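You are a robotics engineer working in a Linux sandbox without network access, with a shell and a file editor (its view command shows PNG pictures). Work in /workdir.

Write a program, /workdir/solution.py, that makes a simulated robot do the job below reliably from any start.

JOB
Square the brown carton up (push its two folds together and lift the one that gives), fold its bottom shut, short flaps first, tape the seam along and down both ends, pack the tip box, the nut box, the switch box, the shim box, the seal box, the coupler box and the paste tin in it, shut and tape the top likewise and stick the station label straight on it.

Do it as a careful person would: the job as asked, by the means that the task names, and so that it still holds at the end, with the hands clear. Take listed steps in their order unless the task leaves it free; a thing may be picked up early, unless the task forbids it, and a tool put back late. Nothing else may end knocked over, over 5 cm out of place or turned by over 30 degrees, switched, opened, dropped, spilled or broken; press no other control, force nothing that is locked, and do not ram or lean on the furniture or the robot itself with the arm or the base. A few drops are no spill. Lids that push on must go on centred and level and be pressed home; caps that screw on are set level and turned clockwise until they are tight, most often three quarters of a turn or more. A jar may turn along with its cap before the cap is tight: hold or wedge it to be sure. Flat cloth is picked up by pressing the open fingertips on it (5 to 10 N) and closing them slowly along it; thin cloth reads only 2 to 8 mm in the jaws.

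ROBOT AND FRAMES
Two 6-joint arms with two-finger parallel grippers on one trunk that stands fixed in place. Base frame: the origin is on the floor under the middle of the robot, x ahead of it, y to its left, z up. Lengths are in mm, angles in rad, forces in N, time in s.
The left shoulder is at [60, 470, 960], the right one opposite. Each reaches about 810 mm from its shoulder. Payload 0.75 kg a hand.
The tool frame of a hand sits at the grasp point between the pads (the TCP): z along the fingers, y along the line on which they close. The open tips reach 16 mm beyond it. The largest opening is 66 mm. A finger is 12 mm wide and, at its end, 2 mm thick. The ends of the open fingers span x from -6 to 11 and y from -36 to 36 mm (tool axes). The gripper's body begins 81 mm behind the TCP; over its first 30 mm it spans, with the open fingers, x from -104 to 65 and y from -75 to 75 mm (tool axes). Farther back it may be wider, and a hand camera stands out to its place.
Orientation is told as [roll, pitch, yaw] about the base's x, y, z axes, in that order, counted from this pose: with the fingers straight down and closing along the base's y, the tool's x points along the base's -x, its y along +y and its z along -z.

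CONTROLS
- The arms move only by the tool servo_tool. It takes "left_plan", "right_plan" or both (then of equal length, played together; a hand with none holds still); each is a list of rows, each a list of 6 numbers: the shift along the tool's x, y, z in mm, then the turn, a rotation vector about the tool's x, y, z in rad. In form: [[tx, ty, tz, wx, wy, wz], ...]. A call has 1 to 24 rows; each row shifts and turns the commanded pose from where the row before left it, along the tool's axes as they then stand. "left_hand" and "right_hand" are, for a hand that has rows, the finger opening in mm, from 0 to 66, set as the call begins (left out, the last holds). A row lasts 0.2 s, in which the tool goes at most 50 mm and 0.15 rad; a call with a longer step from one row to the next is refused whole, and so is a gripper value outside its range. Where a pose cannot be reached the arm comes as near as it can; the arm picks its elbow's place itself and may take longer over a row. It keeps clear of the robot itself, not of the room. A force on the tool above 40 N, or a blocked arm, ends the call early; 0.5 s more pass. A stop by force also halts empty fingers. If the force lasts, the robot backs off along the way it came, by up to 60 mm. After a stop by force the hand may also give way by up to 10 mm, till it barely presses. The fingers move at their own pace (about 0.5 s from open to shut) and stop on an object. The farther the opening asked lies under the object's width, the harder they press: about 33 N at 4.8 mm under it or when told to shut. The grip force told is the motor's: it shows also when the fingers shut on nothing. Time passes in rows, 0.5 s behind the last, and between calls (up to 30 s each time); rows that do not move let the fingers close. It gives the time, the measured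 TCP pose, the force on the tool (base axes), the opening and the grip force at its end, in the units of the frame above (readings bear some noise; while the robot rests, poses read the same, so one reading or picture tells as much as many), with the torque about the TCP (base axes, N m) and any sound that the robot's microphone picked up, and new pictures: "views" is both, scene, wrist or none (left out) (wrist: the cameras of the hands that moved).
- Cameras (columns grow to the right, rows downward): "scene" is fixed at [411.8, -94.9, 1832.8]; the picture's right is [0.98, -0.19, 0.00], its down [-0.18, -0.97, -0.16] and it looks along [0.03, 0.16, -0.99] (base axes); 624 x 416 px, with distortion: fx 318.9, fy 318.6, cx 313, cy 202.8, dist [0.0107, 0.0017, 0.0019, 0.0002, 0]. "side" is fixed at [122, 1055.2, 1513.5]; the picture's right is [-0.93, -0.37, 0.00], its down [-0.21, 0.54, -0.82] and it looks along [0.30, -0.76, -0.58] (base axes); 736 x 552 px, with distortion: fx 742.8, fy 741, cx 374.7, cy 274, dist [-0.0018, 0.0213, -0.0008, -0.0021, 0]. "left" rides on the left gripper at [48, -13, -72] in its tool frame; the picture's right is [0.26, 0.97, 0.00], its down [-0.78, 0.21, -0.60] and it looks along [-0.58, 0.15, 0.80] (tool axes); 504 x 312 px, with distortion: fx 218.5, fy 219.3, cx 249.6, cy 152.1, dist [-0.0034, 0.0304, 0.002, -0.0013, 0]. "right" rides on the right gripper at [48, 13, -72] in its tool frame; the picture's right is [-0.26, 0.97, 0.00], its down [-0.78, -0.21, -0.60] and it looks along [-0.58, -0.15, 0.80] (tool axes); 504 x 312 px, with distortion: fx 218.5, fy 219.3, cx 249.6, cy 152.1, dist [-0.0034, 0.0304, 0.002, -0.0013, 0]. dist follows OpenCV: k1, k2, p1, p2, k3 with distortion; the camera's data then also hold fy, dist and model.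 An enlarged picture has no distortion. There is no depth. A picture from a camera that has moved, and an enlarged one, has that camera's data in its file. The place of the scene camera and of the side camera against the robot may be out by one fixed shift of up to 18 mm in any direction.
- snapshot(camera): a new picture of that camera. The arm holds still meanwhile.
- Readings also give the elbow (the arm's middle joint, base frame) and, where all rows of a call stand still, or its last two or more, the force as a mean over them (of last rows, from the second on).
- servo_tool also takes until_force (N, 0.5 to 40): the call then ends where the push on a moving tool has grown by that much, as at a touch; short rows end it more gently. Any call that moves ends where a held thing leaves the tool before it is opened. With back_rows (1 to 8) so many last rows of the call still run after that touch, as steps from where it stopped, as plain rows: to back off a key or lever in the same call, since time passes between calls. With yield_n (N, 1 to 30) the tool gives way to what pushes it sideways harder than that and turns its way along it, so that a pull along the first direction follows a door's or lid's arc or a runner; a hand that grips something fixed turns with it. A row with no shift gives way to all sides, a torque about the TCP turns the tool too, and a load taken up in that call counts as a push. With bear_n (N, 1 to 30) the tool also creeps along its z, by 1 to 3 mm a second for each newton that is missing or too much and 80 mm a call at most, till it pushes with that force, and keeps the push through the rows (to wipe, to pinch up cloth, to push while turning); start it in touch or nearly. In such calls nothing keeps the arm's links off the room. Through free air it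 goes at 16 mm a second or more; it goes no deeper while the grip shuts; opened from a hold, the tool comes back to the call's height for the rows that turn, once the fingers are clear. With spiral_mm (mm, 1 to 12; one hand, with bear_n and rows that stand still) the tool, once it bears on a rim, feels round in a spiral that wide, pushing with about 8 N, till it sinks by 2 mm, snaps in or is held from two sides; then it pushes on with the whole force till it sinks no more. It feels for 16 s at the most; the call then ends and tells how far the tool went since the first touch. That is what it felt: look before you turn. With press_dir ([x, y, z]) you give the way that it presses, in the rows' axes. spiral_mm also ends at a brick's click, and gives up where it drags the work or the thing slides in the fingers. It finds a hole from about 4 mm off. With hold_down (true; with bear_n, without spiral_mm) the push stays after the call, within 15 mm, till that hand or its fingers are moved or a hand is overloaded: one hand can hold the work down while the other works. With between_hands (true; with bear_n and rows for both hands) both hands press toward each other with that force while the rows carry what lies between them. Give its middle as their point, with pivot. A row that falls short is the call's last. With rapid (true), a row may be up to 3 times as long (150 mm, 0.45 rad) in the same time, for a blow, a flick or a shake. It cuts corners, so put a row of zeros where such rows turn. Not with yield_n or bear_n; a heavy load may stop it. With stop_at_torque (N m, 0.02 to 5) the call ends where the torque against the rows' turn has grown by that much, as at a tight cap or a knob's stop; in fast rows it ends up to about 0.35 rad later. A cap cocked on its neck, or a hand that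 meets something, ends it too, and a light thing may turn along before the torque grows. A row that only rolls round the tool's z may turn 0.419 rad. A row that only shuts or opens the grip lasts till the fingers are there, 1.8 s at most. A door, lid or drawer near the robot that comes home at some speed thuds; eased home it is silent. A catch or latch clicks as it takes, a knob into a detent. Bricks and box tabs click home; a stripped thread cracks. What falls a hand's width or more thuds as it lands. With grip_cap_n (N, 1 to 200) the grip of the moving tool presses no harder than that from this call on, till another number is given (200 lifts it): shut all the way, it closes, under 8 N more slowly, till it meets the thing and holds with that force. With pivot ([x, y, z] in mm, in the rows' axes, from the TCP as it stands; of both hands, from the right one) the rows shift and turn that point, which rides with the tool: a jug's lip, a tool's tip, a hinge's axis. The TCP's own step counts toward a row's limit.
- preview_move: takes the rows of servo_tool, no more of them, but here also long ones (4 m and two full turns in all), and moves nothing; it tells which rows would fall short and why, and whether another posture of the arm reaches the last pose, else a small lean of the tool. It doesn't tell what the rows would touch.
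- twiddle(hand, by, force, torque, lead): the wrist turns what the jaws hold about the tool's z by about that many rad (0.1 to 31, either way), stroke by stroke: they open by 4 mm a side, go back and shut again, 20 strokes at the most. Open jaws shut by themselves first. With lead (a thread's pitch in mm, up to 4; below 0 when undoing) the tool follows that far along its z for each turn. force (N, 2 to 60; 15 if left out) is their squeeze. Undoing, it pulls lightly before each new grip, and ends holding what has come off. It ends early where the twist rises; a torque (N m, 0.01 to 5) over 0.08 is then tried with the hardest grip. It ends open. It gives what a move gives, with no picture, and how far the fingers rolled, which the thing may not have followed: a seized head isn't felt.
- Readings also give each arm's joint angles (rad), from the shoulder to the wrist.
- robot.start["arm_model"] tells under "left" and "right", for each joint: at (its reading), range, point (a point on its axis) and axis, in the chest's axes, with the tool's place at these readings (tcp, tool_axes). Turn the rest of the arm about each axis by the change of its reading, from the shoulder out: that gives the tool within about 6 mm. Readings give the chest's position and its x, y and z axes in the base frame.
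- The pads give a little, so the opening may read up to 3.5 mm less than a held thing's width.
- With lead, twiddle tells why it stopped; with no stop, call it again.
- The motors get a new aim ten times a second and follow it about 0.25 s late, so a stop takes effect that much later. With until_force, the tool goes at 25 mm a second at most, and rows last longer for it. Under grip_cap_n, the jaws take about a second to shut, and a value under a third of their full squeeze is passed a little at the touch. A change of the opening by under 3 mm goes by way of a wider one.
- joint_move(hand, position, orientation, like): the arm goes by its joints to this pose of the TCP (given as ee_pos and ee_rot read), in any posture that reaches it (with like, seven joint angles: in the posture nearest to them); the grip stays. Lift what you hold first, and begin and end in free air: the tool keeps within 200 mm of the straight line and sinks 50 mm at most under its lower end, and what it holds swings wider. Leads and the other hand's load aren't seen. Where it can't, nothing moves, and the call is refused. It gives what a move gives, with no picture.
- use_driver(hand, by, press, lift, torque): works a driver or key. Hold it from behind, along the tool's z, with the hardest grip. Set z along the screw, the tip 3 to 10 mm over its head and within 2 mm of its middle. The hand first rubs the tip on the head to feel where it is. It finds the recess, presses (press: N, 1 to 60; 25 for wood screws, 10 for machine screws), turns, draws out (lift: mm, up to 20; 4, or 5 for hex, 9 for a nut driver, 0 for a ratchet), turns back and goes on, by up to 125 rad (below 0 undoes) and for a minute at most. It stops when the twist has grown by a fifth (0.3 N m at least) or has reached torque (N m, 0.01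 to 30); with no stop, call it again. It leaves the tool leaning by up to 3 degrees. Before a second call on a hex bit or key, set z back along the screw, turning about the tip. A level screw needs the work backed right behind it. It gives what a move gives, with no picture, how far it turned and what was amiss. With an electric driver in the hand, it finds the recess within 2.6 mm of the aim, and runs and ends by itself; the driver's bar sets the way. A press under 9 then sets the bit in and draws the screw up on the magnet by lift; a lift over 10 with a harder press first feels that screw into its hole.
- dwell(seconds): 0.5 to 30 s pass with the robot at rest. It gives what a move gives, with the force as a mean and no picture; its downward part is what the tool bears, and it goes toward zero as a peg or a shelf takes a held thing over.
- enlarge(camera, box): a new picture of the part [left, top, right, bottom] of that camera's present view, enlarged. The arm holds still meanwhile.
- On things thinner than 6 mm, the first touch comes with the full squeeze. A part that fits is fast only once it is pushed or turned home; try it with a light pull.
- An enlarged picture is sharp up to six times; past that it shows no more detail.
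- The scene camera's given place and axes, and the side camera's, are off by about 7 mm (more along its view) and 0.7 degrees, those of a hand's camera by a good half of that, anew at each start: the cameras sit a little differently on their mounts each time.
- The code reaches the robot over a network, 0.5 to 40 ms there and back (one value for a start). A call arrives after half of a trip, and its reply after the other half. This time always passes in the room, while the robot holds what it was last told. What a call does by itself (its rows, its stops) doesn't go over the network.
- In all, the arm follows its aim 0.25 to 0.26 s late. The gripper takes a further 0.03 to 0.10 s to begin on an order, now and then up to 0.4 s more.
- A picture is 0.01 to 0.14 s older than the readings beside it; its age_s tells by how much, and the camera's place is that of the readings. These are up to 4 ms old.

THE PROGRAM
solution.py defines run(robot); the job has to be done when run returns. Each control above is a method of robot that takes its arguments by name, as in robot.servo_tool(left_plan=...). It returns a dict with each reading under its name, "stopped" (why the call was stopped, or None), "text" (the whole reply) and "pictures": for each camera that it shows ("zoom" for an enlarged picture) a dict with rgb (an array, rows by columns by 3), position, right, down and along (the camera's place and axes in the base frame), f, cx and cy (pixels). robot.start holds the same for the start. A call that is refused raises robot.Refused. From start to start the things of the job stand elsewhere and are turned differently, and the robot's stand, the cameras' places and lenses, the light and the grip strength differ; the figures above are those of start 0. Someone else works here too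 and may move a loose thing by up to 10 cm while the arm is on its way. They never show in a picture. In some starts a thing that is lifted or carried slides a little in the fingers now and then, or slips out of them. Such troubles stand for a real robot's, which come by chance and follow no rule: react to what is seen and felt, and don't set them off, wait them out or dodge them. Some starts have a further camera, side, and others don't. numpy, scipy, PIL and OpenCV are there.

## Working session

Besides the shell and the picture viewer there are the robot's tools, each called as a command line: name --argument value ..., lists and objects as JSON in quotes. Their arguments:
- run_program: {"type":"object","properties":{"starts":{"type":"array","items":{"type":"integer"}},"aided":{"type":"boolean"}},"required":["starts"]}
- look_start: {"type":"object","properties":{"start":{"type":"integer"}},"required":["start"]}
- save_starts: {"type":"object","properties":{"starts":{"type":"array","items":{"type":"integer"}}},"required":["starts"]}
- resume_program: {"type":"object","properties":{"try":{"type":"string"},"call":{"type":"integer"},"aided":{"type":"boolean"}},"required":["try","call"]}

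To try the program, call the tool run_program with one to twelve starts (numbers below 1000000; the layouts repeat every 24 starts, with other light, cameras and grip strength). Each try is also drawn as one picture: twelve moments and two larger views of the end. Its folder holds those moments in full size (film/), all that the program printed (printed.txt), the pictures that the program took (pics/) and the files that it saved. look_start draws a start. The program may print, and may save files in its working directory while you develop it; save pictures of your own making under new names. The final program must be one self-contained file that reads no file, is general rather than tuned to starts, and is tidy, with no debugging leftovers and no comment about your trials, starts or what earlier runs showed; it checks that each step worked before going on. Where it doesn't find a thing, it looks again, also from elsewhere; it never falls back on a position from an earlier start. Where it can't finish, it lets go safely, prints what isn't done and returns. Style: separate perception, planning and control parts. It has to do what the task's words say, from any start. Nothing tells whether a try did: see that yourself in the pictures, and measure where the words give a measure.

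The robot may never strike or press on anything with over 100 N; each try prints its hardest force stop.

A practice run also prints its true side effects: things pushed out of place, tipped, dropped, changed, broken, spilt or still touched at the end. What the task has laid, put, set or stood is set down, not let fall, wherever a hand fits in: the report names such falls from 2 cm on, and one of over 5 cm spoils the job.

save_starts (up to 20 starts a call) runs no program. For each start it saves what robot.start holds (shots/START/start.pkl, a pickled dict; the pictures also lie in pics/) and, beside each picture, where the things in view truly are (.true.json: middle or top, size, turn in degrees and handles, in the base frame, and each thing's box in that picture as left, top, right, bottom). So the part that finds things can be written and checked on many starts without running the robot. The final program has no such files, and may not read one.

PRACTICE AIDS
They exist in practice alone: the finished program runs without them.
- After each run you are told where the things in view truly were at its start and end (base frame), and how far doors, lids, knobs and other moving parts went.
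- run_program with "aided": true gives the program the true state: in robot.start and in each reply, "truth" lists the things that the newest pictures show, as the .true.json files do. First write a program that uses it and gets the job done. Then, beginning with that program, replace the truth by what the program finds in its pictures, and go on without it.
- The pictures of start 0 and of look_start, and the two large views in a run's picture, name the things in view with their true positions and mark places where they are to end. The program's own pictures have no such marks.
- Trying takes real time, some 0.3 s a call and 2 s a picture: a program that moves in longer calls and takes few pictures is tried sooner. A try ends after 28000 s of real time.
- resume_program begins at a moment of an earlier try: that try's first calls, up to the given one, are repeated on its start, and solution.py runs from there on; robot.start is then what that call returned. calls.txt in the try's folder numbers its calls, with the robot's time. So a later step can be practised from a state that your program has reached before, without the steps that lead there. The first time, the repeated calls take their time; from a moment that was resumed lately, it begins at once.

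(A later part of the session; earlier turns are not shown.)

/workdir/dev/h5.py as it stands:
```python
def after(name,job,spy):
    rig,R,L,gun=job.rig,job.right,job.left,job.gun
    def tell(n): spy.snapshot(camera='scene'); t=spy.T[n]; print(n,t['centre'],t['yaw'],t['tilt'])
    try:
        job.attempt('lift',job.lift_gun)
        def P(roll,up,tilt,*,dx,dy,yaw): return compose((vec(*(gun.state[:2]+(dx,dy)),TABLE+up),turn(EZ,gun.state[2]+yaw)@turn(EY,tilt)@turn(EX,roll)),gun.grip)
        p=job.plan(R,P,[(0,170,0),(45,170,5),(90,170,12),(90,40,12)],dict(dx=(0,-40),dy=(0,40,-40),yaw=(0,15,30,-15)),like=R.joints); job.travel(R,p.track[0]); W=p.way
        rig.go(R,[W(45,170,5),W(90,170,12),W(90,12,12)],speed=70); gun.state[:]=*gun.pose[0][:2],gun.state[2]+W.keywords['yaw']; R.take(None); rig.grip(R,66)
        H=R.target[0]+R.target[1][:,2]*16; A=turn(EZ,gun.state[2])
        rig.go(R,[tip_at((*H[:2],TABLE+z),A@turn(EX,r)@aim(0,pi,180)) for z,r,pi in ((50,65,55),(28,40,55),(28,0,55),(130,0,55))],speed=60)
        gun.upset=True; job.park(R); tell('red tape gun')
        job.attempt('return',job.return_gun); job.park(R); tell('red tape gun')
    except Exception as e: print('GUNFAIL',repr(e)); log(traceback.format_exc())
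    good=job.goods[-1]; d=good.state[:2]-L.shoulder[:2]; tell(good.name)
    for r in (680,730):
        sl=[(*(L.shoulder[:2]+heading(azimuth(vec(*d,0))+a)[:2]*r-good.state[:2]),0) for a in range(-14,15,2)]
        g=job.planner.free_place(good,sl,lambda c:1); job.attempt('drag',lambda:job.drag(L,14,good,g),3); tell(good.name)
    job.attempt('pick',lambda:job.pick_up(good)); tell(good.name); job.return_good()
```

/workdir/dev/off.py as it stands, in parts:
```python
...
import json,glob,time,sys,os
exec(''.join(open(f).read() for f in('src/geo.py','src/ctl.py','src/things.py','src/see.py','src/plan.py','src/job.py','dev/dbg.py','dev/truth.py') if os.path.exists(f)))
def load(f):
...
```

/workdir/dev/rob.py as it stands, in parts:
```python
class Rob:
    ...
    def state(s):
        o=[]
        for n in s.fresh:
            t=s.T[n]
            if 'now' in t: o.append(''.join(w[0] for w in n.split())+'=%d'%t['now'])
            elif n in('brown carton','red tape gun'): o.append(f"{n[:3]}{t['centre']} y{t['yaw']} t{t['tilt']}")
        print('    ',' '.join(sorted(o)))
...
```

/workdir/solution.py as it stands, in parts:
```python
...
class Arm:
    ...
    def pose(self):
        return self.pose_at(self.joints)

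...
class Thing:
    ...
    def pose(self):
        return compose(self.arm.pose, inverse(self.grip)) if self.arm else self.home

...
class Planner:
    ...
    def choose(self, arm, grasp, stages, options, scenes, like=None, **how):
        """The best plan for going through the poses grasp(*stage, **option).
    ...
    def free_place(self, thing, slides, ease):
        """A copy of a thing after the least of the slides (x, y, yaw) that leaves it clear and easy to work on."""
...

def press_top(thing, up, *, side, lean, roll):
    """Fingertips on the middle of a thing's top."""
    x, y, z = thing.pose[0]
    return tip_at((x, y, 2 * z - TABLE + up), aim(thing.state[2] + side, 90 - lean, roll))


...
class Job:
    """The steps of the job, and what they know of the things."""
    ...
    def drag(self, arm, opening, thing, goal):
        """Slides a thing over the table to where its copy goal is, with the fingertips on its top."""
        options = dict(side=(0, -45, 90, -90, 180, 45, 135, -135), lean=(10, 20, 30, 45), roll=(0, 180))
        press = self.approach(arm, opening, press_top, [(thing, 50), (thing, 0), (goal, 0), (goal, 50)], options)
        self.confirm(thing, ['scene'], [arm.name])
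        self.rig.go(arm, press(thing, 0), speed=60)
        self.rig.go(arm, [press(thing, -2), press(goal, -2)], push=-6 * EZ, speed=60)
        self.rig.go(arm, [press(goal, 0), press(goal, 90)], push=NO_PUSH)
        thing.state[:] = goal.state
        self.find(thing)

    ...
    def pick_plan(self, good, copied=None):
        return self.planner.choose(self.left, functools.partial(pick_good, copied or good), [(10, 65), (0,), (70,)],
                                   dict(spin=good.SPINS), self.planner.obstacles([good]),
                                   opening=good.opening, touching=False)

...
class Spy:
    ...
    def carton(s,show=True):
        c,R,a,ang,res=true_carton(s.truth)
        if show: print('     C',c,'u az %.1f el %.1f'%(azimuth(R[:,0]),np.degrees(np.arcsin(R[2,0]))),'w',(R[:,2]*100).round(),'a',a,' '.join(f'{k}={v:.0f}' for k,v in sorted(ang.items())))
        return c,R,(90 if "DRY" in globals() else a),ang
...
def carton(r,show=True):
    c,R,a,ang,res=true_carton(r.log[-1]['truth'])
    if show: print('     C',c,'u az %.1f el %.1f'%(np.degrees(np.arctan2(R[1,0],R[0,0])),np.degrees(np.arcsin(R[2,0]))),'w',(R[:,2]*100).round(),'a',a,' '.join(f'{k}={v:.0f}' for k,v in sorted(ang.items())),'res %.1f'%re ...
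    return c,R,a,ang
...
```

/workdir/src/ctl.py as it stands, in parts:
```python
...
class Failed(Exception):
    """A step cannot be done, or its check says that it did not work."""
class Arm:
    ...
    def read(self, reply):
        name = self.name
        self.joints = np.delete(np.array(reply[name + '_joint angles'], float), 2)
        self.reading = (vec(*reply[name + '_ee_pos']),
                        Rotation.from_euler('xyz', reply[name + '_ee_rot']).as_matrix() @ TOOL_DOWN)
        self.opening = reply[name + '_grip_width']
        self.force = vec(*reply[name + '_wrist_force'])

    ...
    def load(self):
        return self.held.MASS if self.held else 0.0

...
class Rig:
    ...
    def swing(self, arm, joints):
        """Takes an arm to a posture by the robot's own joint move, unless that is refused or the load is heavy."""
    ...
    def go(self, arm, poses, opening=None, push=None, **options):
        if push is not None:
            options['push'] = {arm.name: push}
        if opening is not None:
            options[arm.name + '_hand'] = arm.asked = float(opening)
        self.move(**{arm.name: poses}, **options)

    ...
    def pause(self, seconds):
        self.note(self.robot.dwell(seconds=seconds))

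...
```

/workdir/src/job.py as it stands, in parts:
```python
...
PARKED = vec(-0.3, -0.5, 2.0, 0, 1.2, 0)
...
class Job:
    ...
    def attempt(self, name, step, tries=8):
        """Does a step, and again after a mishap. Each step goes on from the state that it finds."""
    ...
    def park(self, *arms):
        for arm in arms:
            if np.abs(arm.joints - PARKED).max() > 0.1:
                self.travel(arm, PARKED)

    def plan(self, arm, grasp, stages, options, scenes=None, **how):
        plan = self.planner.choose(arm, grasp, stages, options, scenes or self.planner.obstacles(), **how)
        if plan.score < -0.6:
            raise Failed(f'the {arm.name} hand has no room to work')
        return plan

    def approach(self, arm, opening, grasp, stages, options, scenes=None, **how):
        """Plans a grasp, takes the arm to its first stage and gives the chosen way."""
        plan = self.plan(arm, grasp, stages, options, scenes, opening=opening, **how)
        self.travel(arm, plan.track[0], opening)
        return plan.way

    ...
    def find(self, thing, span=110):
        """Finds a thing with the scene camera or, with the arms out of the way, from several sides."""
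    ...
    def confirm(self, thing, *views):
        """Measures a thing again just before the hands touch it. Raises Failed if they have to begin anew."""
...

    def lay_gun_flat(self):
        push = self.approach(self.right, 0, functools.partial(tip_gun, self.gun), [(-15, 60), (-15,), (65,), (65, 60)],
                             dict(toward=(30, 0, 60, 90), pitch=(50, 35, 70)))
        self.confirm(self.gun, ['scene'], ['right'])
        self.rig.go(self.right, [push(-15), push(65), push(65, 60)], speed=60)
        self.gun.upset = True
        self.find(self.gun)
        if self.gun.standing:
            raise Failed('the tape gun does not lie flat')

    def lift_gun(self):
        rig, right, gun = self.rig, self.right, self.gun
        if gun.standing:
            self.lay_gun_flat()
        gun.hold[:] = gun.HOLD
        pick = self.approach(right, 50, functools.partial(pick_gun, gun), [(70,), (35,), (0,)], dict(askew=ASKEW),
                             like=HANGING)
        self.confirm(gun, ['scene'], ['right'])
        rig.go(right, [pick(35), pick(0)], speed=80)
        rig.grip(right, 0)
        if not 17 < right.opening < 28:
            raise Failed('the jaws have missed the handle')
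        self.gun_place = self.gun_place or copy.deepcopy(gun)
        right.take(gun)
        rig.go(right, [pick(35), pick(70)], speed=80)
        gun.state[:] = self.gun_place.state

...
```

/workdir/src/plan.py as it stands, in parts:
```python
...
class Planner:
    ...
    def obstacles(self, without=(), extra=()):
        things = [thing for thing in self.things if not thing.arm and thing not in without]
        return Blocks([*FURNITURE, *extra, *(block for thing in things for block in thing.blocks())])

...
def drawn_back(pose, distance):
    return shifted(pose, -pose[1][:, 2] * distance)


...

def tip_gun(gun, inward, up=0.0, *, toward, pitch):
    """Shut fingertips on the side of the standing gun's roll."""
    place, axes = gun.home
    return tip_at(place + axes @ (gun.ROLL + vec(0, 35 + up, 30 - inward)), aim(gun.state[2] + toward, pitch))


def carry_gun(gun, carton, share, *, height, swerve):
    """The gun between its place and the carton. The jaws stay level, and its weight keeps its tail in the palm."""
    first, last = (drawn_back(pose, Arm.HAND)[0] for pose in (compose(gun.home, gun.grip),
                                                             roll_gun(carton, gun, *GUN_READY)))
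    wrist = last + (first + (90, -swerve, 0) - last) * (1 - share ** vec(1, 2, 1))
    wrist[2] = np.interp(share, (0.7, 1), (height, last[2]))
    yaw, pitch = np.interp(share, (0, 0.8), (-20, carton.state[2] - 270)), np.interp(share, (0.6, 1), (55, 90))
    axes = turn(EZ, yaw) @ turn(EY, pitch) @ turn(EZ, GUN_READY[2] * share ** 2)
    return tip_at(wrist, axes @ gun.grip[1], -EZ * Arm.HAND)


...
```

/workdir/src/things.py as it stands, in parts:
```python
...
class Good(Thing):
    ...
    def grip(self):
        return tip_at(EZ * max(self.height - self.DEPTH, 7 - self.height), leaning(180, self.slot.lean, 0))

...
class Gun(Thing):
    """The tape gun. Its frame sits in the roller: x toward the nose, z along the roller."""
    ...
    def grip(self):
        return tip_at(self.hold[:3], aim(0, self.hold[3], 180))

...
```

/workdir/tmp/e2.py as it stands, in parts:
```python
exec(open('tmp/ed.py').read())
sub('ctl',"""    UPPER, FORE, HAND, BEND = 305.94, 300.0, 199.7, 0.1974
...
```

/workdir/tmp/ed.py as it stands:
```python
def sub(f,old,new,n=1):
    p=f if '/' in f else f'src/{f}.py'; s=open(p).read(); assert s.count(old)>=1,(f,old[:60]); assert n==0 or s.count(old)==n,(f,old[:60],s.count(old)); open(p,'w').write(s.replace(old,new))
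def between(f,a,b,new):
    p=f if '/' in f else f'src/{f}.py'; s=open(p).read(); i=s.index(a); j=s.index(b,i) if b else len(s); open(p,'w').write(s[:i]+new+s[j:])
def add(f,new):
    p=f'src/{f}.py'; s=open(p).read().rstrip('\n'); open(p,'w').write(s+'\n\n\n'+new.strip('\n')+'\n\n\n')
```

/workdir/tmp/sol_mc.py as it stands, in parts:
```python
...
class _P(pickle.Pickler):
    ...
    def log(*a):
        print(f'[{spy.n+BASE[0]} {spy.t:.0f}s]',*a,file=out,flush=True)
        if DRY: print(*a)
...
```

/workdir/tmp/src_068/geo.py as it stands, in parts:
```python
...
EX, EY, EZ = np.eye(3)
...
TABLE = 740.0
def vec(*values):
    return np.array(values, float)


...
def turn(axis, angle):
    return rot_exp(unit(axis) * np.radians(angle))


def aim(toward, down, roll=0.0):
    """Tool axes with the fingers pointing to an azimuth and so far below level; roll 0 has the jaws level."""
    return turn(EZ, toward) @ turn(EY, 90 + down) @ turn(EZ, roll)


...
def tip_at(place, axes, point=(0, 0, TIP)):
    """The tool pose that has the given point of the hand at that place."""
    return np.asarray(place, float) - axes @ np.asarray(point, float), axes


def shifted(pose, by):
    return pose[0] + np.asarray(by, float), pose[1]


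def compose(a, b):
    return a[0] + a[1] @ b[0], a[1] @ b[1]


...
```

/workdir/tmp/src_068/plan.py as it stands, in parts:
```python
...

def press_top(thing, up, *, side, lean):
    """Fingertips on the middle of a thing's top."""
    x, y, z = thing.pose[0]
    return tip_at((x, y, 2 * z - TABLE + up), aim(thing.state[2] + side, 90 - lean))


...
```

```bash
cd /workdir; grep "see tape\|  mv r\|plan" runs/078_start27/dev.txt | sed 's/ C \[.*//' | cut -c1-170 | sed -n '4,16p'; python3 - <<'E'
import pickle
L=pickle.load(open('runs/078_start27/log.pkl','rb')); o=None
for i,e in enumerate(L):
    g=[(t['centre'],t['yaw'],t['tilt']) for t in e.get('truth',[]) if 'gun' in t['name']]
    if g and g!=o: print(i+614,e.get('right_ee_pos'),g); o=g
E
```

```text
[622 1020s]   mv r [ 584. -291.  837.] give [-0. -1. -0.] F [-2.  0. -1.] g0
[623 1021s]   mv r [ 584. -291.  837.] give [-0. -1. -0.] F [-2. -1. -2.] g14
[627 1027s] see tape gun True 0.71 72 [ 776.2 -326.9    5.6] ERR [ 8.  59.3  0.6]
[628 1027s] see tape gun True 0.67 68 [ 776.  -327.     5.5] ERR [ 7.8 59.2  0.5]
[628 1027s] plan right 0.83 ('tip_gun', {'toward': 0, 'pitch': 70}, array([ 0.1,  0.7,  1.1, -0. ,  1.1, -0. ])) 0.1s slack 0.39 q2@8/12 step 0.05 room (9, 2, 'sph13@[ 64
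[629 1030s]   mv r [ 350. -559. 1075.] give [-1.  0. -1.] F [-0. -0.  3.] g0 C 0
[631 1032s] see tape gun True 0.69 70 [ 776.2 -326.6    5.6] ERR [ 8.  59.6  0.6]
[632 1038s]   mv r [ 651. -303.  897.] give [1. 1. 3.] F [ 6.  2. -4.] g0
[636 1040s] see tape gun False 0.50 45 [ 776.2 -326.6    5.6] ERR [ 14.6 -58.1 -21.4]
[640 1044s] see tape gun True 0.18 12 [ 755.1 -219.    25.8] ERR [-6.6 49.5 -1.2]
[642 1047s]   mv r [ 467. -300.  995.] give [-1.  1. -2.] F [-1. -2.  1.] g0
[643 1048s]   mv r [ 467. -300.  994.] give [-1.  1. -2.] F [-1. -1.  2.] g14
[646 1052s] see tape gun True 0.53 48 [ 750.  -213.5   27.3] ERR [-11.7  55.    0.3]
614 [586.6, -182.7, 990.7] [([606.0, -188.0, 942.0], 0.0, 92)]
616 [490.2, -299.1, 1036.0] [([511.0, -319.0, 988.0], -80.0, 57)]
617 [473.4, -314.0, 1036.2] [([502.0, -306.0, 987.0], -24.0, 58)]
618 [600.2, -411.6, 965.0] [([652.0, -424.0, 956.0], -36.0, 7)]
619 [576.5, -300.1, 847.3] [([622.0, -346.0, 786.0], 5.0, 90)]
632 [641.9, -308.1, 905.9] [([611.0, -286.0, 786.0], 27.0, 90)]
651 [617.2, -247.2, 905.0] [([580.0, -235.0, 786.0], 48.0, 90)]
666 [570.9, -199.2, 904.6] [([560.0, -213.0, 786.0], 57.0, 90)]
680 [546.8, -181.2, 907.2] [([535.0, -200.0, 788.0], 58.0, 68)]
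```

```bash
cd /workdir && python3 - <<'E'
exec(open('tmp/ed.py').read())
s=open('src/plan.py').read(); a=s.index('def tip_gun('); b=s.index('def carry_gun(')
open('src/plan.py','w').write(s[:a]+'''def tip_gun(gun, angle, back=0.0, *, pitch, spin):
    """Jaws across the roll of the standing gun, as that tips over its left edge."""
    edge = compose((vec(*gun.state[:2], TABLE), turn(EZ, gun.state[2])), (EY * 21, turn(-EX, angle)))
    return compose(edge, drawn_back(tip_at((-116, -21, 90), aim(0, pitch, spin)), back))


'''+s[b:])
s=open('src/job.py').read(); a=s.index('    def lay_gun_flat('); b=s.index('    def lift_gun(')
open('src/job.py','w').write(s[:a]+'''    def lay_gun_flat(self):
        rig, right, gun = self.rig, self.right, self.gun
        tip = self.approach(right, 66, functools.partial(tip_gun, gun), [(0, 70), (0,), (42,), (42, 45)],
                            dict(pitch=(75, 60, 90), spin=(0, 180)), self.planner.obstacles([gun]))
        self.confirm(gun, ['scene'], ['right'])
        rig.go(right, [tip(0, 40), tip(0)], speed=60)
        rig.grip(right, 0)
        rig.go(right, [tip(a) for a in (14, 28, 42)], speed=80)
        rig.grip(right, 66)
        rig.go(right, [tip(42, 45), shifted(tip(42, 45), EZ * 50)], speed=50)
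        gun.standing, gun.upset = False, True
        self.find(gun)
        if gun.standing:
            raise Failed('the tape gun does not lie flat')

'''+s[b:])
s=open('dev/h5.py').read()
s=s.replace("(90,170,12),(90,40,12)]","(90,120,28),(90,40,28)]").replace("W(90,170,12),W(90,12,12)","W(90,120,28),W(90,14,28)").replace("dy=(0,40,-40)","dy=(0,40)")
a=s.index("        H=R.target"); b=s.index("        gun.upset=True")
s=s[:a]+"        u=turn(EZ,gun.state[2])@turn(EY,28)@-EX; rig.go(R,[shifted(R.target,u*70-EZ*25),shifted(R.target,u*150-EZ*55)],speed=150)\n"+s[b:]
open('dev/h5.py','w').write(s)
E
./mk last=1 retry h5.py
```

```text
(no output)
```

run_program --starts '[0,11,3]' --aided true

```text
start 0: the program ran to its end; ended at 168 s after 137 calls; force stops 0; side effects: none; picture: runs/079_start0/film.png
truly, at the start (base frame, mm): brown carton middle [417.0, 128.0, 742.0], turned -85.0 degrees; tip box middle [384.0, 328.0, 756.0], turned -64.0 degrees; brown carton inside top [372.0, 125.0, 828.0], turned -85.0 degrees; nut box middle [384.0, 428.0, 758.0], turned -70.0 degrees; switch box middle [450.0, 334.0, 754.0], turned -89.0 degrees; shim box middle [479.0, 428.0, 751.0], turned -85.0 degrees; seal box middle [545.0, 310.0, 755.0], turned -95.0 degrees; coupler box middle [551.0, 404.0, 755.0], turned -109.0 degrees; paste tin middle [641.0, 255.0, 757.0], turned -64.0 degrees; station label middle [633.0, -436.0, 815.0], turned -86.0 degrees; brown carton back bottom flap middle [337.0, -49.0, 752.0], turned to 0.0 degrees (shut 90.0, open 0.0); brown carton front bottom flap middle [323.0, 120.0, 742.0], turned to 0.0 degrees (shut 90.0, open 0.0); brown carton left bottom flap middle [324.0, 156.0, 749.0], turned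 to 0.0 degrees (shut 90.0, open 0.0); brown carton back wall middle [431.0, -41.0, 752.0], turned to 178.0 degrees (shut 90.0, open 0.0); brown carton left wall middle [414.0, 163.0, 749.0], turned to 2.0 degrees (shut 90.0, open 0.0); brown carton back top flap middle [524.0, -33.0, 752.0], turned to 0.0 degrees (shut 90.0, open 0.0)
truly, at the end (base frame, mm): brown carton middle [417.0, 128.0, 742.0], turned -85.0 degrees; tip box middle [384.0, 328.0, 756.0], turned -64.0 degrees; brown carton inside top [372.0, 125.0, 828.0], turned -85.0 degrees; nut box middle [384.0, 428.0, 758.0], turned -70.0 degrees; switch box middle [450.0, 334.0, 754.0], turned -89.0 degrees; shim box middle [479.0, 428.0, 751.0], turned -85.0 degrees; seal box middle [545.0, 310.0, 755.0], turned -95.0 degrees; coupler box middle [551.0, 404.0, 755.0], turned -109.0 degrees; paste tin middle [650.0, 250.0, 757.0], turned -63.0 degrees; station label middle [633.0, -436.0, 815.0], turned -86.0 degrees
truly, parts that move: brown carton back bottom flap turns from 90 (shut) to 0 (open) degrees: 0 at the start, 0 to 0 on the way, 0 at the end; brown carton front bottom flap turns from 90 (shut) to 0 (open) degrees: 0 at the start, 0 to 0 on the way, 0 at the end; brown carton left bottom flap turns from 90 (shut) to 0 (open) degrees: 0 at the start, 0 to 0 on the way, 0 at the end; brown carton back wall turns from 90 (shut) to 0 (open) degrees: 178 at the start, 178 to 178 on the way, 178 at the end; brown carton left wall turns from 90 (shut) to 0 (open) degrees: 2 at the start, 2 to 2 on the way, 2 at the end; brown carton back top flap turns from 90 (shut) to 0 (open) degrees: 0 at the start, 0 to 0 on the way, 0 at the end; brown carton left top flap turns from 90 (shut) to 0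 (open) degrees: 0 at the start, 0 to 0 on the way, 0 at the end; brown carton front top flap turns from 90 (shut) to 0 (open) degrees: 0 at the start, 0 to 0 on the way, 0 at the end
red tape gun [577.0, -326.0, 769.0] 26.0 0
red tape gun [598.0, -281.0, 769.0] 7.0 0
paste tin [641.0, 255.0, 757.0] -64.0 0
paste tin [650.0, 250.0, 757.0] -63.0 0
While drag: the left hand has no room to work
While drag: the left hand has no room to work
While drag: the left hand has no room to work
FAIL 0 finding the things Failed('drag') line ['after:2415', 'attempt:1531'] call 135

start 11: the program ran to its end; ended at 544 s after 392 calls; force stops 0; side effects: spares gun on the floor; picture: runs/079_start11/film.png
truly, at the start (base frame, mm): brown carton middle [446.0, 122.0, 742.0], turned -78.0 degrees; tip box middle [372.0, 305.0, 756.0], turned -83.0 degrees; brown carton inside top [402.0, 113.0, 828.0], turned -78.0 degrees; nut box middle [379.0, 447.0, 758.0], turned -86.0 degrees; switch box middle [501.0, 313.0, 754.0], turned -90.0 degrees; shim box middle [448.0, 405.0, 751.0], turned -98.0 degrees; seal box middle [577.0, 336.0, 755.0], turned -81.0 degrees; coupler box middle [614.0, 422.0, 755.0], turned -87.0 degrees; paste tin middle [660.0, 265.0, 757.0], turned -76.0 degrees; station label middle [421.0, -459.0, 815.0], turned -103.0 degrees; brown carton back bottom flap middle [388.0, -64.0, 752.0], turned to 0.0 degrees (shut 90.0, open 0.0); brown carton front bottom flap middle [354.0, 103.0, 742.0], turned to 0.0 degrees (shut 90.0, open 0.0); brown carton left bottom flap middle [351.0, 138.0, 749.0], turned to 0.0 degrees (shut 90.0, open 0.0); brown carton back wall middle [480.0, -45.0, 752.0], turned to 178.0 degrees (shut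 90.0, open 0.0); brown carton left wall middle [439.0, 156.0, 749.0], turned to 2.0 degrees (shut 90.0, open 0.0); brown carton back top flap middle [572.0, -26.0, 752.0], turned to 0.0 degrees (shut 90.0, open 0.0)
truly, at the end (base frame, mm): brown carton middle [446.0, 122.0, 742.0], turned -78.0 degrees; tip box middle [372.0, 305.0, 756.0], turned -83.0 degrees; brown carton inside top [402.0, 113.0, 828.0], turned -78.0 degrees; nut box middle [379.0, 447.0, 758.0], turned -86.0 degrees; switch box middle [501.0, 313.0, 754.0], turned -90.0 degrees; shim box middle [448.0, 405.0, 751.0], turned -98.0 degrees; seal box middle [577.0, 336.0, 755.0], turned -81.0 degrees; coupler box middle [614.0, 422.0, 755.0], turned -87.0 degrees; paste tin middle [661.0, 264.0, 757.0], turned -74.0 degrees; station label middle [421.0, -459.0, 815.0], turned -103.0 degrees; label feeder middle [446.0, -465.0, 777.0], turned -103.0 degrees; brown carton right bottom flap middle [399.0, -97.0, 745.0], turned to -0.0 degrees (shut 90.0, open 0.0); brown carton back bottom flap middle [388.0, -64.0, 752.0], turned to 0.0 degrees (shut 90.0, open 0.0); brown carton right wall middle [487.0, -79.0, 745.0], turned to 2.0 degrees (shut 90.0, open 0.0); brown carton back wall middle [480.0, -45.0, 752.0], turned to 178.0 degrees (shut 90.0, open 0.0); brown carton right top flap middle [576.0, -61.0, 745.0], turned to -0.0 degrees (shut 90.0, open 0.0)
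truly, parts that move: brown carton back bottom flap turns from 90 (shut) to 0 (open) degrees: 0 at the start, 0 to 0 on the way, 0 at the end; brown carton front bottom flap turns from 90 (shut) to 0 (open) degrees: 0 at the start, 0 to 0 on the way, 0 at the end; brown carton left bottom flap turns from 90 (shut) to 0 (open) degrees: 0 at the start, 0 to 0 on the way, 0 at the end; brown carton back wall turns from 90 (shut) to 0 (open) degrees: 178 at the start, 178 to 178 on the way, 178 at the end; brown carton left wall turns from 90 (shut) to 0 (open) degrees: 2 at the start, 2 to 2 on the way, 2 at the end; brown carton back top flap turns from 90 (shut) to 0 (open) degrees: 0 at the start, 0 to 0 on the way, 0 at the end; brown carton left top flap turns from 90 (shut) to 0 (open) degrees: 0 at the start, 0 to 0 on the way, 0 at the end; brown carton front top flap turns from 90 (shut) to 0 (open) degrees: 0 at the start, 0 to 0 on the way, 0 at the end
red tape gun [585.0, -664.0, 990.0] -42.0 95
While return: the tape gun is not to be seen
While return: the tape gun is not to be seen
While return: the tape gun is not to be seen
While return: the tape gun is not to be seen
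While return: the tape gun is not to be seen
While return: the tape gun is not to be seen
While return: the tape gun is not to be seen
While return: the tape gun is not to be seen
GUNFAIL Failed('return')
paste tin [660.0, 265.0, 757.0] -76.0 0
paste tin [661.0, 264.0, 757.0] -74.0 0
While drag: the left hand has no room to work
While drag: the tape gun is not to be seen
While drag: the tape gun is not to be seen
FAIL 0 finding the things Failed('drag') line ['after:2415', 'attempt:1531'] call 390

start 3: the program ran to its end; ended at 459 s after 289 calls; force stops 0; side effects: spares gun on the floor; picture: runs/079_start3/film.png
truly, at the start (base frame, mm): brown carton middle [423.0, 117.0, 742.0], turned -82.0 degrees; tip box middle [386.0, 308.0, 756.0], turned -97.0 degrees; brown carton inside top [379.0, 111.0, 828.0], turned -82.0 degrees; nut box middle [398.0, 410.0, 758.0], turned -94.0 degrees; switch box middle [475.0, 322.0, 754.0], turned -90.0 degrees; shim box middle [487.0, 418.0, 751.0], turned -65.0 degrees; seal box middle [560.0, 327.0, 755.0], turned -112.0 degrees; coupler box middle [583.0, 424.0, 755.0], turned -78.0 degrees; paste tin middle [654.0, 222.0, 757.0], turned -94.0 degrees; station label middle [403.0, -458.0, 815.0], turned -101.0 degrees; brown carton back bottom flap middle [353.0, -64.0, 752.0], turned to 0.0 degrees (shut 90.0, open 0.0); brown carton front bottom flap middle [330.0, 105.0, 742.0], turned to 0.0 degrees (shut 90.0, open 0.0); brown carton left bottom flap middle [329.0, 140.0, 749.0], turned to 0.0 degrees (shut 90.0, open 0.0); brown carton back wall middle [446.0, -51.0, 752.0], turned to 178.0 degrees (shut 90.0, open 0.0); brown carton left wall middle [419.0, 152.0, 749.0],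 turned to 2.0 degrees (shut 90.0, open 0.0); brown carton back top flap middle [539.0, -39.0, 752.0], turned to 0.0 degrees (shut 90.0, open 0.0)
truly, at the end (base frame, mm): brown carton middle [423.0, 117.0, 742.0], turned -82.0 degrees; tip box middle [386.0, 308.0, 756.0], turned -97.0 degrees; brown carton inside top [379.0, 111.0, 828.0], turned -82.0 degrees; nut box middle [398.0, 410.0, 758.0], turned -94.0 degrees; switch box middle [475.0, 322.0, 754.0], turned -90.0 degrees; shim box middle [487.0, 418.0, 751.0], turned -65.0 degrees; seal box middle [560.0, 327.0, 755.0], turned -112.0 degrees; coupler box middle [583.0, 424.0, 755.0], turned -78.0 degrees; paste tin middle [654.0, 222.0, 757.0], turned -94.0 degrees; station label middle [403.0, -458.0, 815.0], turned -101.0 degrees; label feeder middle [429.0, -463.0, 777.0], turned -101.0 degrees; brown carton right bottom flap middle [361.0, -98.0, 745.0], turned to -0.0 degrees (shut 90.0, open 0.0); brown carton back bottom flap middle [353.0, -64.0, 752.0], turned to 0.0 degrees (shut 90.0, open 0.0); brown carton back wall middle [446.0, -51.0, 752.0], turned to 178.0 degrees (shut 90.0, open 0.0); brown carton right top flap middle [540.0, -74.0, 745.0], turned to -0.0 degrees (shut 90.0, open 0.0); brown carton back top flap middle [539.0, -39.0, 752.0], turned to 0.0 degrees (shut 90.0, open 0.0)
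truly, parts that move: brown carton back bottom flap turns from 90 (shut) to 0 (open) degrees: 0 at the start, 0 to 0 on the way, 0 at the end; brown carton front bottom flap turns from 90 (shut) to 0 (open) degrees: 0 at the start, 0 to 0 on the way, 0 at the end; brown carton left bottom flap turns from 90 (shut) to 0 (open) degrees: 0 at the start, 0 to 0 on the way, 0 at the end; brown carton back wall turns from 90 (shut) to 0 (open) degrees: 178 at the start, 178 to 178 on the way, 178 at the end; brown carton left wall turns from 90 (shut) to 0 (open) degrees: 2 at the start, 2 to 2 on the way, 2 at the end; brown carton back top flap turns from 90 (shut) to 0 (open) degrees: 0 at the start, 0 to 0 on the way, 0 at the end; brown carton left top flap turns from 90 (shut) to 0 (open) degrees: 0 at the start, 0 to 0 on the way, 0 at the end; brown carton front top flap turns from 90 (shut) to 0 (open) degrees: 0 at the start, 0 to 0 on the way, 0 at the end
red tape gun [512.0, -789.0, 811.0] 53.0 110
While return: the tape gun is not to be seen
While return: the tape gun is not to be seen
While return: the tape gun is not to be seen
While return: the tape gun is not to be seen
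While return: the tape gun is not to be seen
While return: the tape gun is not to be seen
While return: the tape gun is not to be seen
While return: the tape gun is not to be seen
GUNFAIL Failed('return')
paste tin [654.0, 222.0, 757.0] -94.0 0
While drag: the paste tin was out of sight
While drag: the tape gun is not to be seen
While drag: the tape gun is not to be seen
FAIL 0 finding the things Failed('drag') line ['after:2415', 'attempt:1531'] call 287
```

```bash
cd /workdir && for s in 0 11; do sed -n "/pair DRAG/,\$p" runs/079_start$s/dev.txt | grep -v "roller\|^ \|Traceb\|see " | sed 's/ C \[.*//' | cut -c1-190 | head -8; echo; done; grep -h -A9 "DRAG [^c]" runs/06*/dev.txt runs/072*/dev.txt | grep "DRAG\|press_top\|see" | cut -c1-130 | head -30
```

```text
[118 150s] pair DRAG paste tin [ 59.  -21.5   0. ]
[118 150s] plan left 0.81 ('press_top', {'side': 0, 'lean': 45, 'roll': 0}, array([ 0.5,  0.7,  1.5, -1.1,  0.4,  1.3])) 0.1s slack 0.23 q2@7/11 step 0.17 room (13, 1, 'sph13@[611. 241. 795.
[119 151s]   mv l [ 341.  555. 1066.] give [-3. -0. -5.] F [-4. -1. -1.] g14 C 0
[122 155s]   mv l [644. 256. 784.] give [ 5. -2. 10.] F [-8.  2. 10.] g14
[123 157s]   mv l [698. 237. 774.] give [-0.  0.  2.] F [-10.   5.  10.] g14
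[124 159s]   mv l [699. 237. 863.] give [ 0.  0. -1.] F [-0. -0. -6.] g14
[129] PRINT paste tin [650.0, 250.0, 757.0] -63.0 0
[129 162s] pair DRAG paste tin [ 96.3 -34.2   0. ]

[322 447s] pair DRAG paste tin [ 36.3 -12.8   0. ]
[322 447s] plan left 0.82 ('press_top', {'side': 0, 'lean': 45, 'roll': 0}, array([ 0.4,  0.8,  1.4, -0.9,  0.5,  1.2])) 0.1s slack 0.24 q2@6/10 step 0.15 room (13, 1, 'sph13@[636. 239. 795.
[323 450s]   mv l [ 356.  557. 1076.] give [-0. -0. -3.] F [-1. -1. -1.] g14
[327 454s]   mv l [674. 256. 783.] give [ 5. -2.  9.] F [-9.  3.  9.] g14
[328 456s]   mv l [704. 243. 779.] give [3. 0. 7.] F [-6.  4.  9.] g14
[329 458s]   mv l [702. 242. 865.] give [ 1. -1.  1.] F [ 2. -0. -6.] g14
[335] PRINT paste tin [661.0, 264.0, 757.0] -74.0 0
[335 464s] pair DRAG paste tin [ 83.1 -29.1   0. ]

[419 648s] pair DRAG seal box [-30.   0.   0.]
[419 648s] plan left 0.99 ('press_top', {'side': 0, 'lean': 10}, array([ 0.3,  0.4,  1.8,  0.2,  0.9, -1.3])) 0.0s slack 0.69 q2@4
[424 652s] see seal box False 0.00 0 [458.7 301.5 -88.6] ERR [ 0.7 -3.5 -0.6]
[425 652s] see seal box True 1.00 29 [456.9 301.4 -88.6] ERR [-1.1 -3.6 -0.6]
[430 658s] see seal box False 0.00 0 [428.7 301.5 -88.6] ERR [-4.3 -4.5 -0.6]
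[432 660s] see seal box True 1.00 36 [434.2 302.5 -88.2] ERR [ 1.2 -3.5 -0.2]
[396 630s] pair DRAG seal box [-30.   0.   0.]
[396 630s] plan left 0.99 ('press_top', {'side': 0, 'lean': 10}, array([ 0.3,  0.4,  1.8,  0.2,  0.9, -1.3])) 0.0s slack 0.69 q2@4
[400 634s] see seal box False 1.00 13 [458.5 302.2 -88.6] ERR [ 0.5 -2.8 -0.6]
[401 634s] see seal box True 0.96 27 [456.9 301.7 -88.5] ERR [-1.1 -3.3 -0.5]
[405 639s] see seal box True 1.00 15 [433.9 304.6 -88.3] ERR [ 0.9 -2.4 -0.3]
[395 632s] pair DRAG seal box [-30.   0.   0.]
[395 632s] plan left 0.99 ('press_top', {'side': 0, 'lean': 10}, array([ 0.3,  0.4,  1.8,  0.2,  0.9, -1.3])) 0.0s slack 0.69 q2@4
[399 636s] see seal box True 0.83 15 [458.4 302.1 -88.5] ERR [ 0.4 -2.9 -0.5]
[403 641s] see seal box True 1.00 15 [434.4 303.2 -88.7] ERR [ 0.4 -2.8 -0.7]
[445 685s] pair DRAG paste tin [-60.   0.   0.]
[448 687s] see carton True 0.68 104 [427.7  64.7  90.5  88.9   0.    0.    0.    0.    0. ] ERR [ 3.2 -2.3 -0.4 -1.1 -0.1  nan  0.
[448 687s] pair DRAG paste tin [-60.   0.   0.]
[451 690s] see carton True 0.67 103 [427.7  64.7  90.4  88.8   0.    0.    0.    0.    0. ] ERR [ 3.2 -2.3 -0.4 -1.2 -0.1  nan  0.
[451 690s] pair DRAG paste tin [-60.   0.   0.]
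[454 693s] see carton True 0.68 105 [427.7  64.7  90.5  88.9   0.    0.    0.    0.    0. ] ERR [ 3.3 -2.3 -0.4 -1.1 -0.1  nan  0.
[454 693s] pair DRAG paste tin [-60.   0.   0.]
[457 696s] see carton True 0.68 104 [427.7  64.7  90.5  88.9   0.    0.    0.    0.    0. ] ERR [ 3.3 -2.3 -0.4 -1.1 -0.1  nan  0.
[457 696s] pair DRAG paste tin [-60.   0.   0.]
[460 699s] see carton True 0.66 102 [427.7  64.8  90.5  88.9   0.    0.    0.    0.    0. ] ERR [ 3.2 -2.2 -0.4 -1.1 -0.1  nan  0.
[460 699s] pair DRAG paste tin [-60.   0.   0.]
[463 702s] see carton True 0.68 104 [427.7  64.7  90.5  88.9   0.    0.    0.    0.    0. ] ERR [ 3.3 -2.3 -0.4 -1.1 -0.1  nan  0.
[463 702s] pair DRAG paste tin [-60.   0.   0.]
```

```bash
cd /workdir && python3 - <<'E'
exec(open('tmp/ed.py').read())
sub('plan','''def press_top(thing, up, *, side, lean, roll):
    """Fingertips on the middle of a thing's top."""
    x, y, z = thing.pose[0]
    return tip_at((x, y, 2 * z - TABLE + up), aim(thing.state[2] + side, 90 - lean, roll))
''','''def press_top(thing, up, *, side, lean):
    """Fingertips on the middle of a thing's top. A hand that leans far is rolled so that its pads still touch first."""
    x, y, z = thing.pose[0]
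    return tip_at((x, y, 2 * z - TABLE + up), aim(thing.state[2] + side, 90 - lean, 180 * (lean > 35)))
''')
sub('job',', lean=(10, 20, 30, 45), roll=(0, 180))',', lean=(10, 20, 30, 42, 52))')
E
./mk; cat > tmp/far.py <<'E'
import pickle,numpy as np,sys,time
np.set_printoptions(precision=2,suppress=True)
exec(open('solution.py').read())
class R:
    class Refused(Exception):pass
    start=pickle.load(open('shots/4/start.pkl','rb'))
job=Job(R); job.edge=300
t=job.goods[-1]; job.planner.things=[job.carton,t]; job.carton.state[:]=[427,64.5,91.3,89,0,0,0,0,0]
for xy in ((690,170),(700,165),(708,158),(716,151),(730,150)):
    t.state[:2]=xy; s=job.pick_plan(t).score
    sl=[(x,y,0) for x in range(-150,91,30) for y in range(-120,121,30)]
    g=job.planner.free_place(t,sl,lambda c:job.pick_plan(t,c).score)
    p=job.planner.choose(job.left,press_top,[(t,50),(t,0),(g,0),(g,50)],dict(side=(0,-45,90,-90,180,45,135,-135),lean=(10,20,30,42,52)),job.planner.obstacles(),opening=14)
    print(xy,round(np.hypot(xy[0]-60,xy[1]-470)),'%.2f'%s,g.state,'%.2f'%p.score,p.way and p.way.keywords)
E
python3 tmp/far.py; echo "Gun.standing=False" > dev/h6.py; ./mk retry last=24 h6.py runs/072_start27:23
```

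```text
(690, 170) 698 0.14 [660. 170.   0.] 0.63 {'side': -45, 'lean': 52}
(700, 165) 709 -inf [670. 195.   0.] 0.51 {'side': -45, 'lean': 52}
(708, 158) 719 -inf [678. 188.   0.] 0.38 {'side': -45, 'lean': 52}
(716, 151) 729 -inf [656. 181.   0.] 0.24 {'side': -45, 'lean': 52}
(730, 150) 742 -inf [670. 180.   0.] -inf None
runs/072_start27 call 614
```

```bash
cd /workdir && cat > dev/h6.py <<'E'
Gun.standing=False
def upgrade(job):
    job.rig.swing(job.left,PARKED); job.rig.pause(0.5)
E
./mk retry last=24 h6.py runs/072_start27:23
```

```text
runs/072_start27 call 614
```

resume_program --try "072_start27" --call 612 --aided true

```text
start 27: the program ran to its end; ended at 1055 s after 36 calls; force stops 0; side effects: none; picture: runs/080_start27/film.png
truly, at the start (base frame, mm): brown carton middle [423.0, 117.0, 742.0], turned -82.0 degrees; tip box middle [386.0, 309.0, 756.0], turned -97.0 degrees; brown carton inside top [379.0, 111.0, 828.0], turned -82.0 degrees; nut box middle [398.0, 410.0, 758.0], turned -94.0 degrees; switch box middle [475.0, 322.0, 754.0], turned -90.0 degrees; shim box middle [487.0, 419.0, 751.0], turned -65.0 degrees; seal box middle [559.0, 327.0, 755.0], turned -112.0 degrees; coupler box middle [583.0, 424.0, 755.0], turned -78.0 degrees; paste tin middle [654.0, 222.0, 757.0], turned -94.0 degrees; station label middle [404.0, -458.0, 815.0], turned -101.0 degrees; brown carton front bottom flap middle [330.0, 105.0, 742.0], turned to 0.0 degrees (shut 90.0, open 0.0); brown carton back bottom flap middle [353.0, -64.0, 752.0], turned to 0.0 degrees (shut 90.0, open 0.0); brown carton left bottom flap middle [329.0, 140.0, 749.0], turned to 0.0 degrees (shut 90.0, open 0.0); brown carton back wall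 middle [446.0, -51.0, 752.0], turned to 178.0 degrees (shut 90.0, open 0.0); brown carton left wall middle [418.0, 152.0, 749.0], turned to 2.0 degrees (shut 90.0, open 0.0); brown carton front top flap middle [516.0, 130.0, 742.0], turned to 0.0 degrees (shut 90.0, open 0.0)
truly, at the end (base frame, mm): brown carton middle [489.0, -2.0, 792.0], turned -34.0 degrees; tip box middle [404.0, 8.0, 763.0], turned 147.0 degrees; nut box middle [368.0, -44.0, 765.0], turned -35.0 degrees; switch box middle [414.0, -113.0, 759.0], turned 146.0 degrees; shim box middle [475.0, -27.0, 754.0], turned 147.0 degrees; seal box middle [482.0, -154.0, 762.0], turned -33.0 degrees; coupler box middle [445.0, -70.0, 760.0], turned 147.0 degrees; paste tin middle [514.0, -97.0, 764.0], turned -97.0 degrees; station label middle [404.0, -458.0, 815.0], turned -101.0 degrees; red tape gun middle [598.0, -272.0, 769.0], turned 6.0 degrees; brown carton right wall middle [543.0, -144.0, 792.0], turned to 88.4 degrees (shut 90.0, open 0.0); brown carton right top flap middle [507.0, -121.0, 839.0], turned to 90.0 degrees (shut 90.0, open 0.0); label feeder middle [429.0, -463.0, 777.0], turned -101.0 degrees; brown carton back wall middle [395.0, -148.0, 792.0], turned to 91.6 degrees (shut 90.0, open 0.0); brown carton back top flap middle [419.0, -113.0, 843.0], turned to 90.1 degrees (shut 90.0, open 0.0); brown carton back bottom flap middle [419.0, -113.0, 742.0], turned to 90.0 degrees (shut 90.0, open 0.0)
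truly, parts that move: brown carton front bottom flap turns from 90 (shut) to 0 (open) degrees: 0 at the start, 0 to 90.3 on the way, 90 at the end; brown carton back bottom flap turns from 90 (shut) to 0 (open) degrees: 0 at the start, 0 to 90.3 on the way, 90 at the end; brown carton left bottom flap turns from 90 (shut) to 0 (open) degrees: 0 at the start, 0 to 122.1 on the way, 89.8 at the end; brown carton back wall turns from 90 (shut) to 0 (open) degrees: 178 at the start, 45 to 178 on the way, 91.6 at the end; brown carton left wall turns from 90 (shut) to 0 (open) degrees: 2 at the start, 2 to 135 on the way, 88.4 at the end; brown carton front top flap turns from 90 (shut) to 0 (open) degrees: 0 at the start, 0 to 90.3 on the way, 90.3 at the end; brown carton left top flap turns from 90 (shut) to 0 (open) degrees: 0 at the start, 0 to 124 on the way, 90 at the end; brown carton back top flap turns from 90 (shut) to 0 (open) degrees: 0 at the start, 0 to 90.3 on the way, 90.1 at the end
While putting the tape gun back: a move ended early (stopped in row 15 (right hand): the held thing left the tool; the commanded pose is now the measured one)
While putting the tape gun back: a move ended early (stopped in row 1 (right hand): the held thing left the tool; the commanded pose is now the measured one)
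OK t=1054 real=81
```

```bash
cd /workdir; grep "see tape\|  mv r\|plan" runs/080_start27/dev.txt | sed 's/ C \[.*//' | cut -c1-150 | sed -n '6,16p'; python3 - <<'E'
import pickle
L=pickle.load(open('runs/080_start27/log.pkl','rb')); o=None
for i,e in enumerate(L):
    g=[(t['centre'],t['yaw'],t['tilt']) for t in e.get('truth',[]) if 'gun' in t['name']]
    if g and g!=o and i>5: print(i+614,e.get('right_ee_pos'),e.get('heard'),g); o=g
E
```

```text
[629 1028s] see tape gun True 0.55 59 [ 802.7 -323.8   19. ] ERR [6.2 9.5 1. ]
[630 1028s] see tape gun True 0.84 62 [ 802.5 -324.5   18.9] ERR [5.9 8.8 0.9]
[630 1028s] plan right 0.22 ('pick_gun', {'askew': -9}, array([ 0.2,  0.6,  1.8, -2.7,  0.2, -0.4])) 0.0s slack 0.06 q4@5/6 step 0.15 room (8, 2, 'sph
[631 1032s]   mv r [ 351. -559. 1074.] give [-1.  1. -1.] F [-1. -0.  4.] g50 C 0
[634 1036s] see tape gun True 0.79 30 [ 801.7 -324.1   18.9] ERR [5.2 9.1 0.9]
[635 1039s]   mv r [ 622. -350.  766.] give [ 0. -1. -0.] F [-6.  0.  4.] g50
[636 1040s]   mv r [ 622. -347.  765.] give [ 0.  2. -1.] F [-6. -2.  3.] g22
[637 1042s]   mv r [ 640. -344.  835.] give [ 2. -0. -0.] F [  2.   1. -11.] g22
[637 1042s] plan right 0.83 ('pick_gun', {'askew': 0, 'ahead': 0}, array([ 0.4,  0.5,  1.9, -2.1,  0.3, -0.9])) 0.0s slack 0.54 q4@5/6 step 0.16 room 
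[639 1046s]   mv r [ 573. -293.  786.] give [ 1. -0. -2.] F [-5. -2.  0.] g22
[640 1048s]   mv r [ 572. -291.  777.] give [1. 1. 1.] F [-3. -1.  1.] g22
620 [600.5, -411.5, 965.5] None [([652.0, -424.0, 956.0], -35.0, 7)]
621 [576.1, -299.4, 847.0] None [([645.0, -327.0, 769.0], 18.0, 0)]
636 [614.1, -352.5, 777.2] None [([646.0, -325.0, 769.0], 12.0, 0)]
637 [633.2, -350.8, 846.5] None [([666.0, -323.0, 837.0], 10.0, 3)]
638 [579.9, -299.4, 844.5] None [([615.0, -271.0, 835.0], 7.0, 4)]
639 [565.1, -299.3, 798.0] None [([599.0, -273.0, 788.0], 7.0, 3)]
640 [564.4, -298.5, 789.4] None [([599.0, -272.0, 779.0], 7.0, 3)]
641 [565.0, -298.3, 785.0] None [([599.0, -272.0, 775.0], 7.0, 3)]
642 [564.1, -297.7, 777.9] None [([598.0, -272.0, 770.0], 7.0, 1)]
643 [564.3, -297.4, 777.4] None [([598.0, -272.0, 769.0], 6.0, 0)]
```

```bash
cd /workdir && cat > dev/h5.py <<'E'
def after(name,job,spy):
    rig,R,L,gun=job.rig,job.right,job.left,job.gun
    def tell(n): spy.snapshot(camera='scene'); t=spy.T[n]; print(n,t['centre'],t['yaw'],t['tilt']); return t['tilt']
    job.gun_place=copy.deepcopy(gun); n=0
    for rr,tl in ((74,6),(80,8),(70,4),(85,10)):
        def P(roll,up,tilt,back=0,*,spin,pitch): return drawn_back(compose((vec(*gun.state[:2],TABLE+up),turn(EZ,gun.state[2])@turn(EY,tilt)@turn(EX,roll)),tip_at((-180,34.5,0),aim(0,pitch,spin))),back)
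        W=job.approach(R,50,P,[(0,29,0,60),(0,29,0),(0,70,0),(40,70,0),(rr,60,tl),(rr,30,tl)],dict(spin=(0,180),pitch=(75,65,85)),job.planner.obstacles([gun]))
        rig.go(R,W(0,29,0),speed=60); rig.grip(R,0); rig.go(R,[W(0,50,0),W(40,50,0),W(rr,35,tl),W(rr,18,tl)],speed=80); rig.grip(R,66)
        rig.go(R,[W(rr,18,tl,50),W(rr,130,tl,70)],speed=200); gun.upset=True; job.park(R); t=tell('red tape gun')
        job.attempt('return',job.return_gun); job.park(R); tell('red tape gun'); job.gun_place=copy.deepcopy(gun)
        n+=t>60
        if n==2: break
E
./mk last=1 retry h5.py
```

```text
(no output)
```

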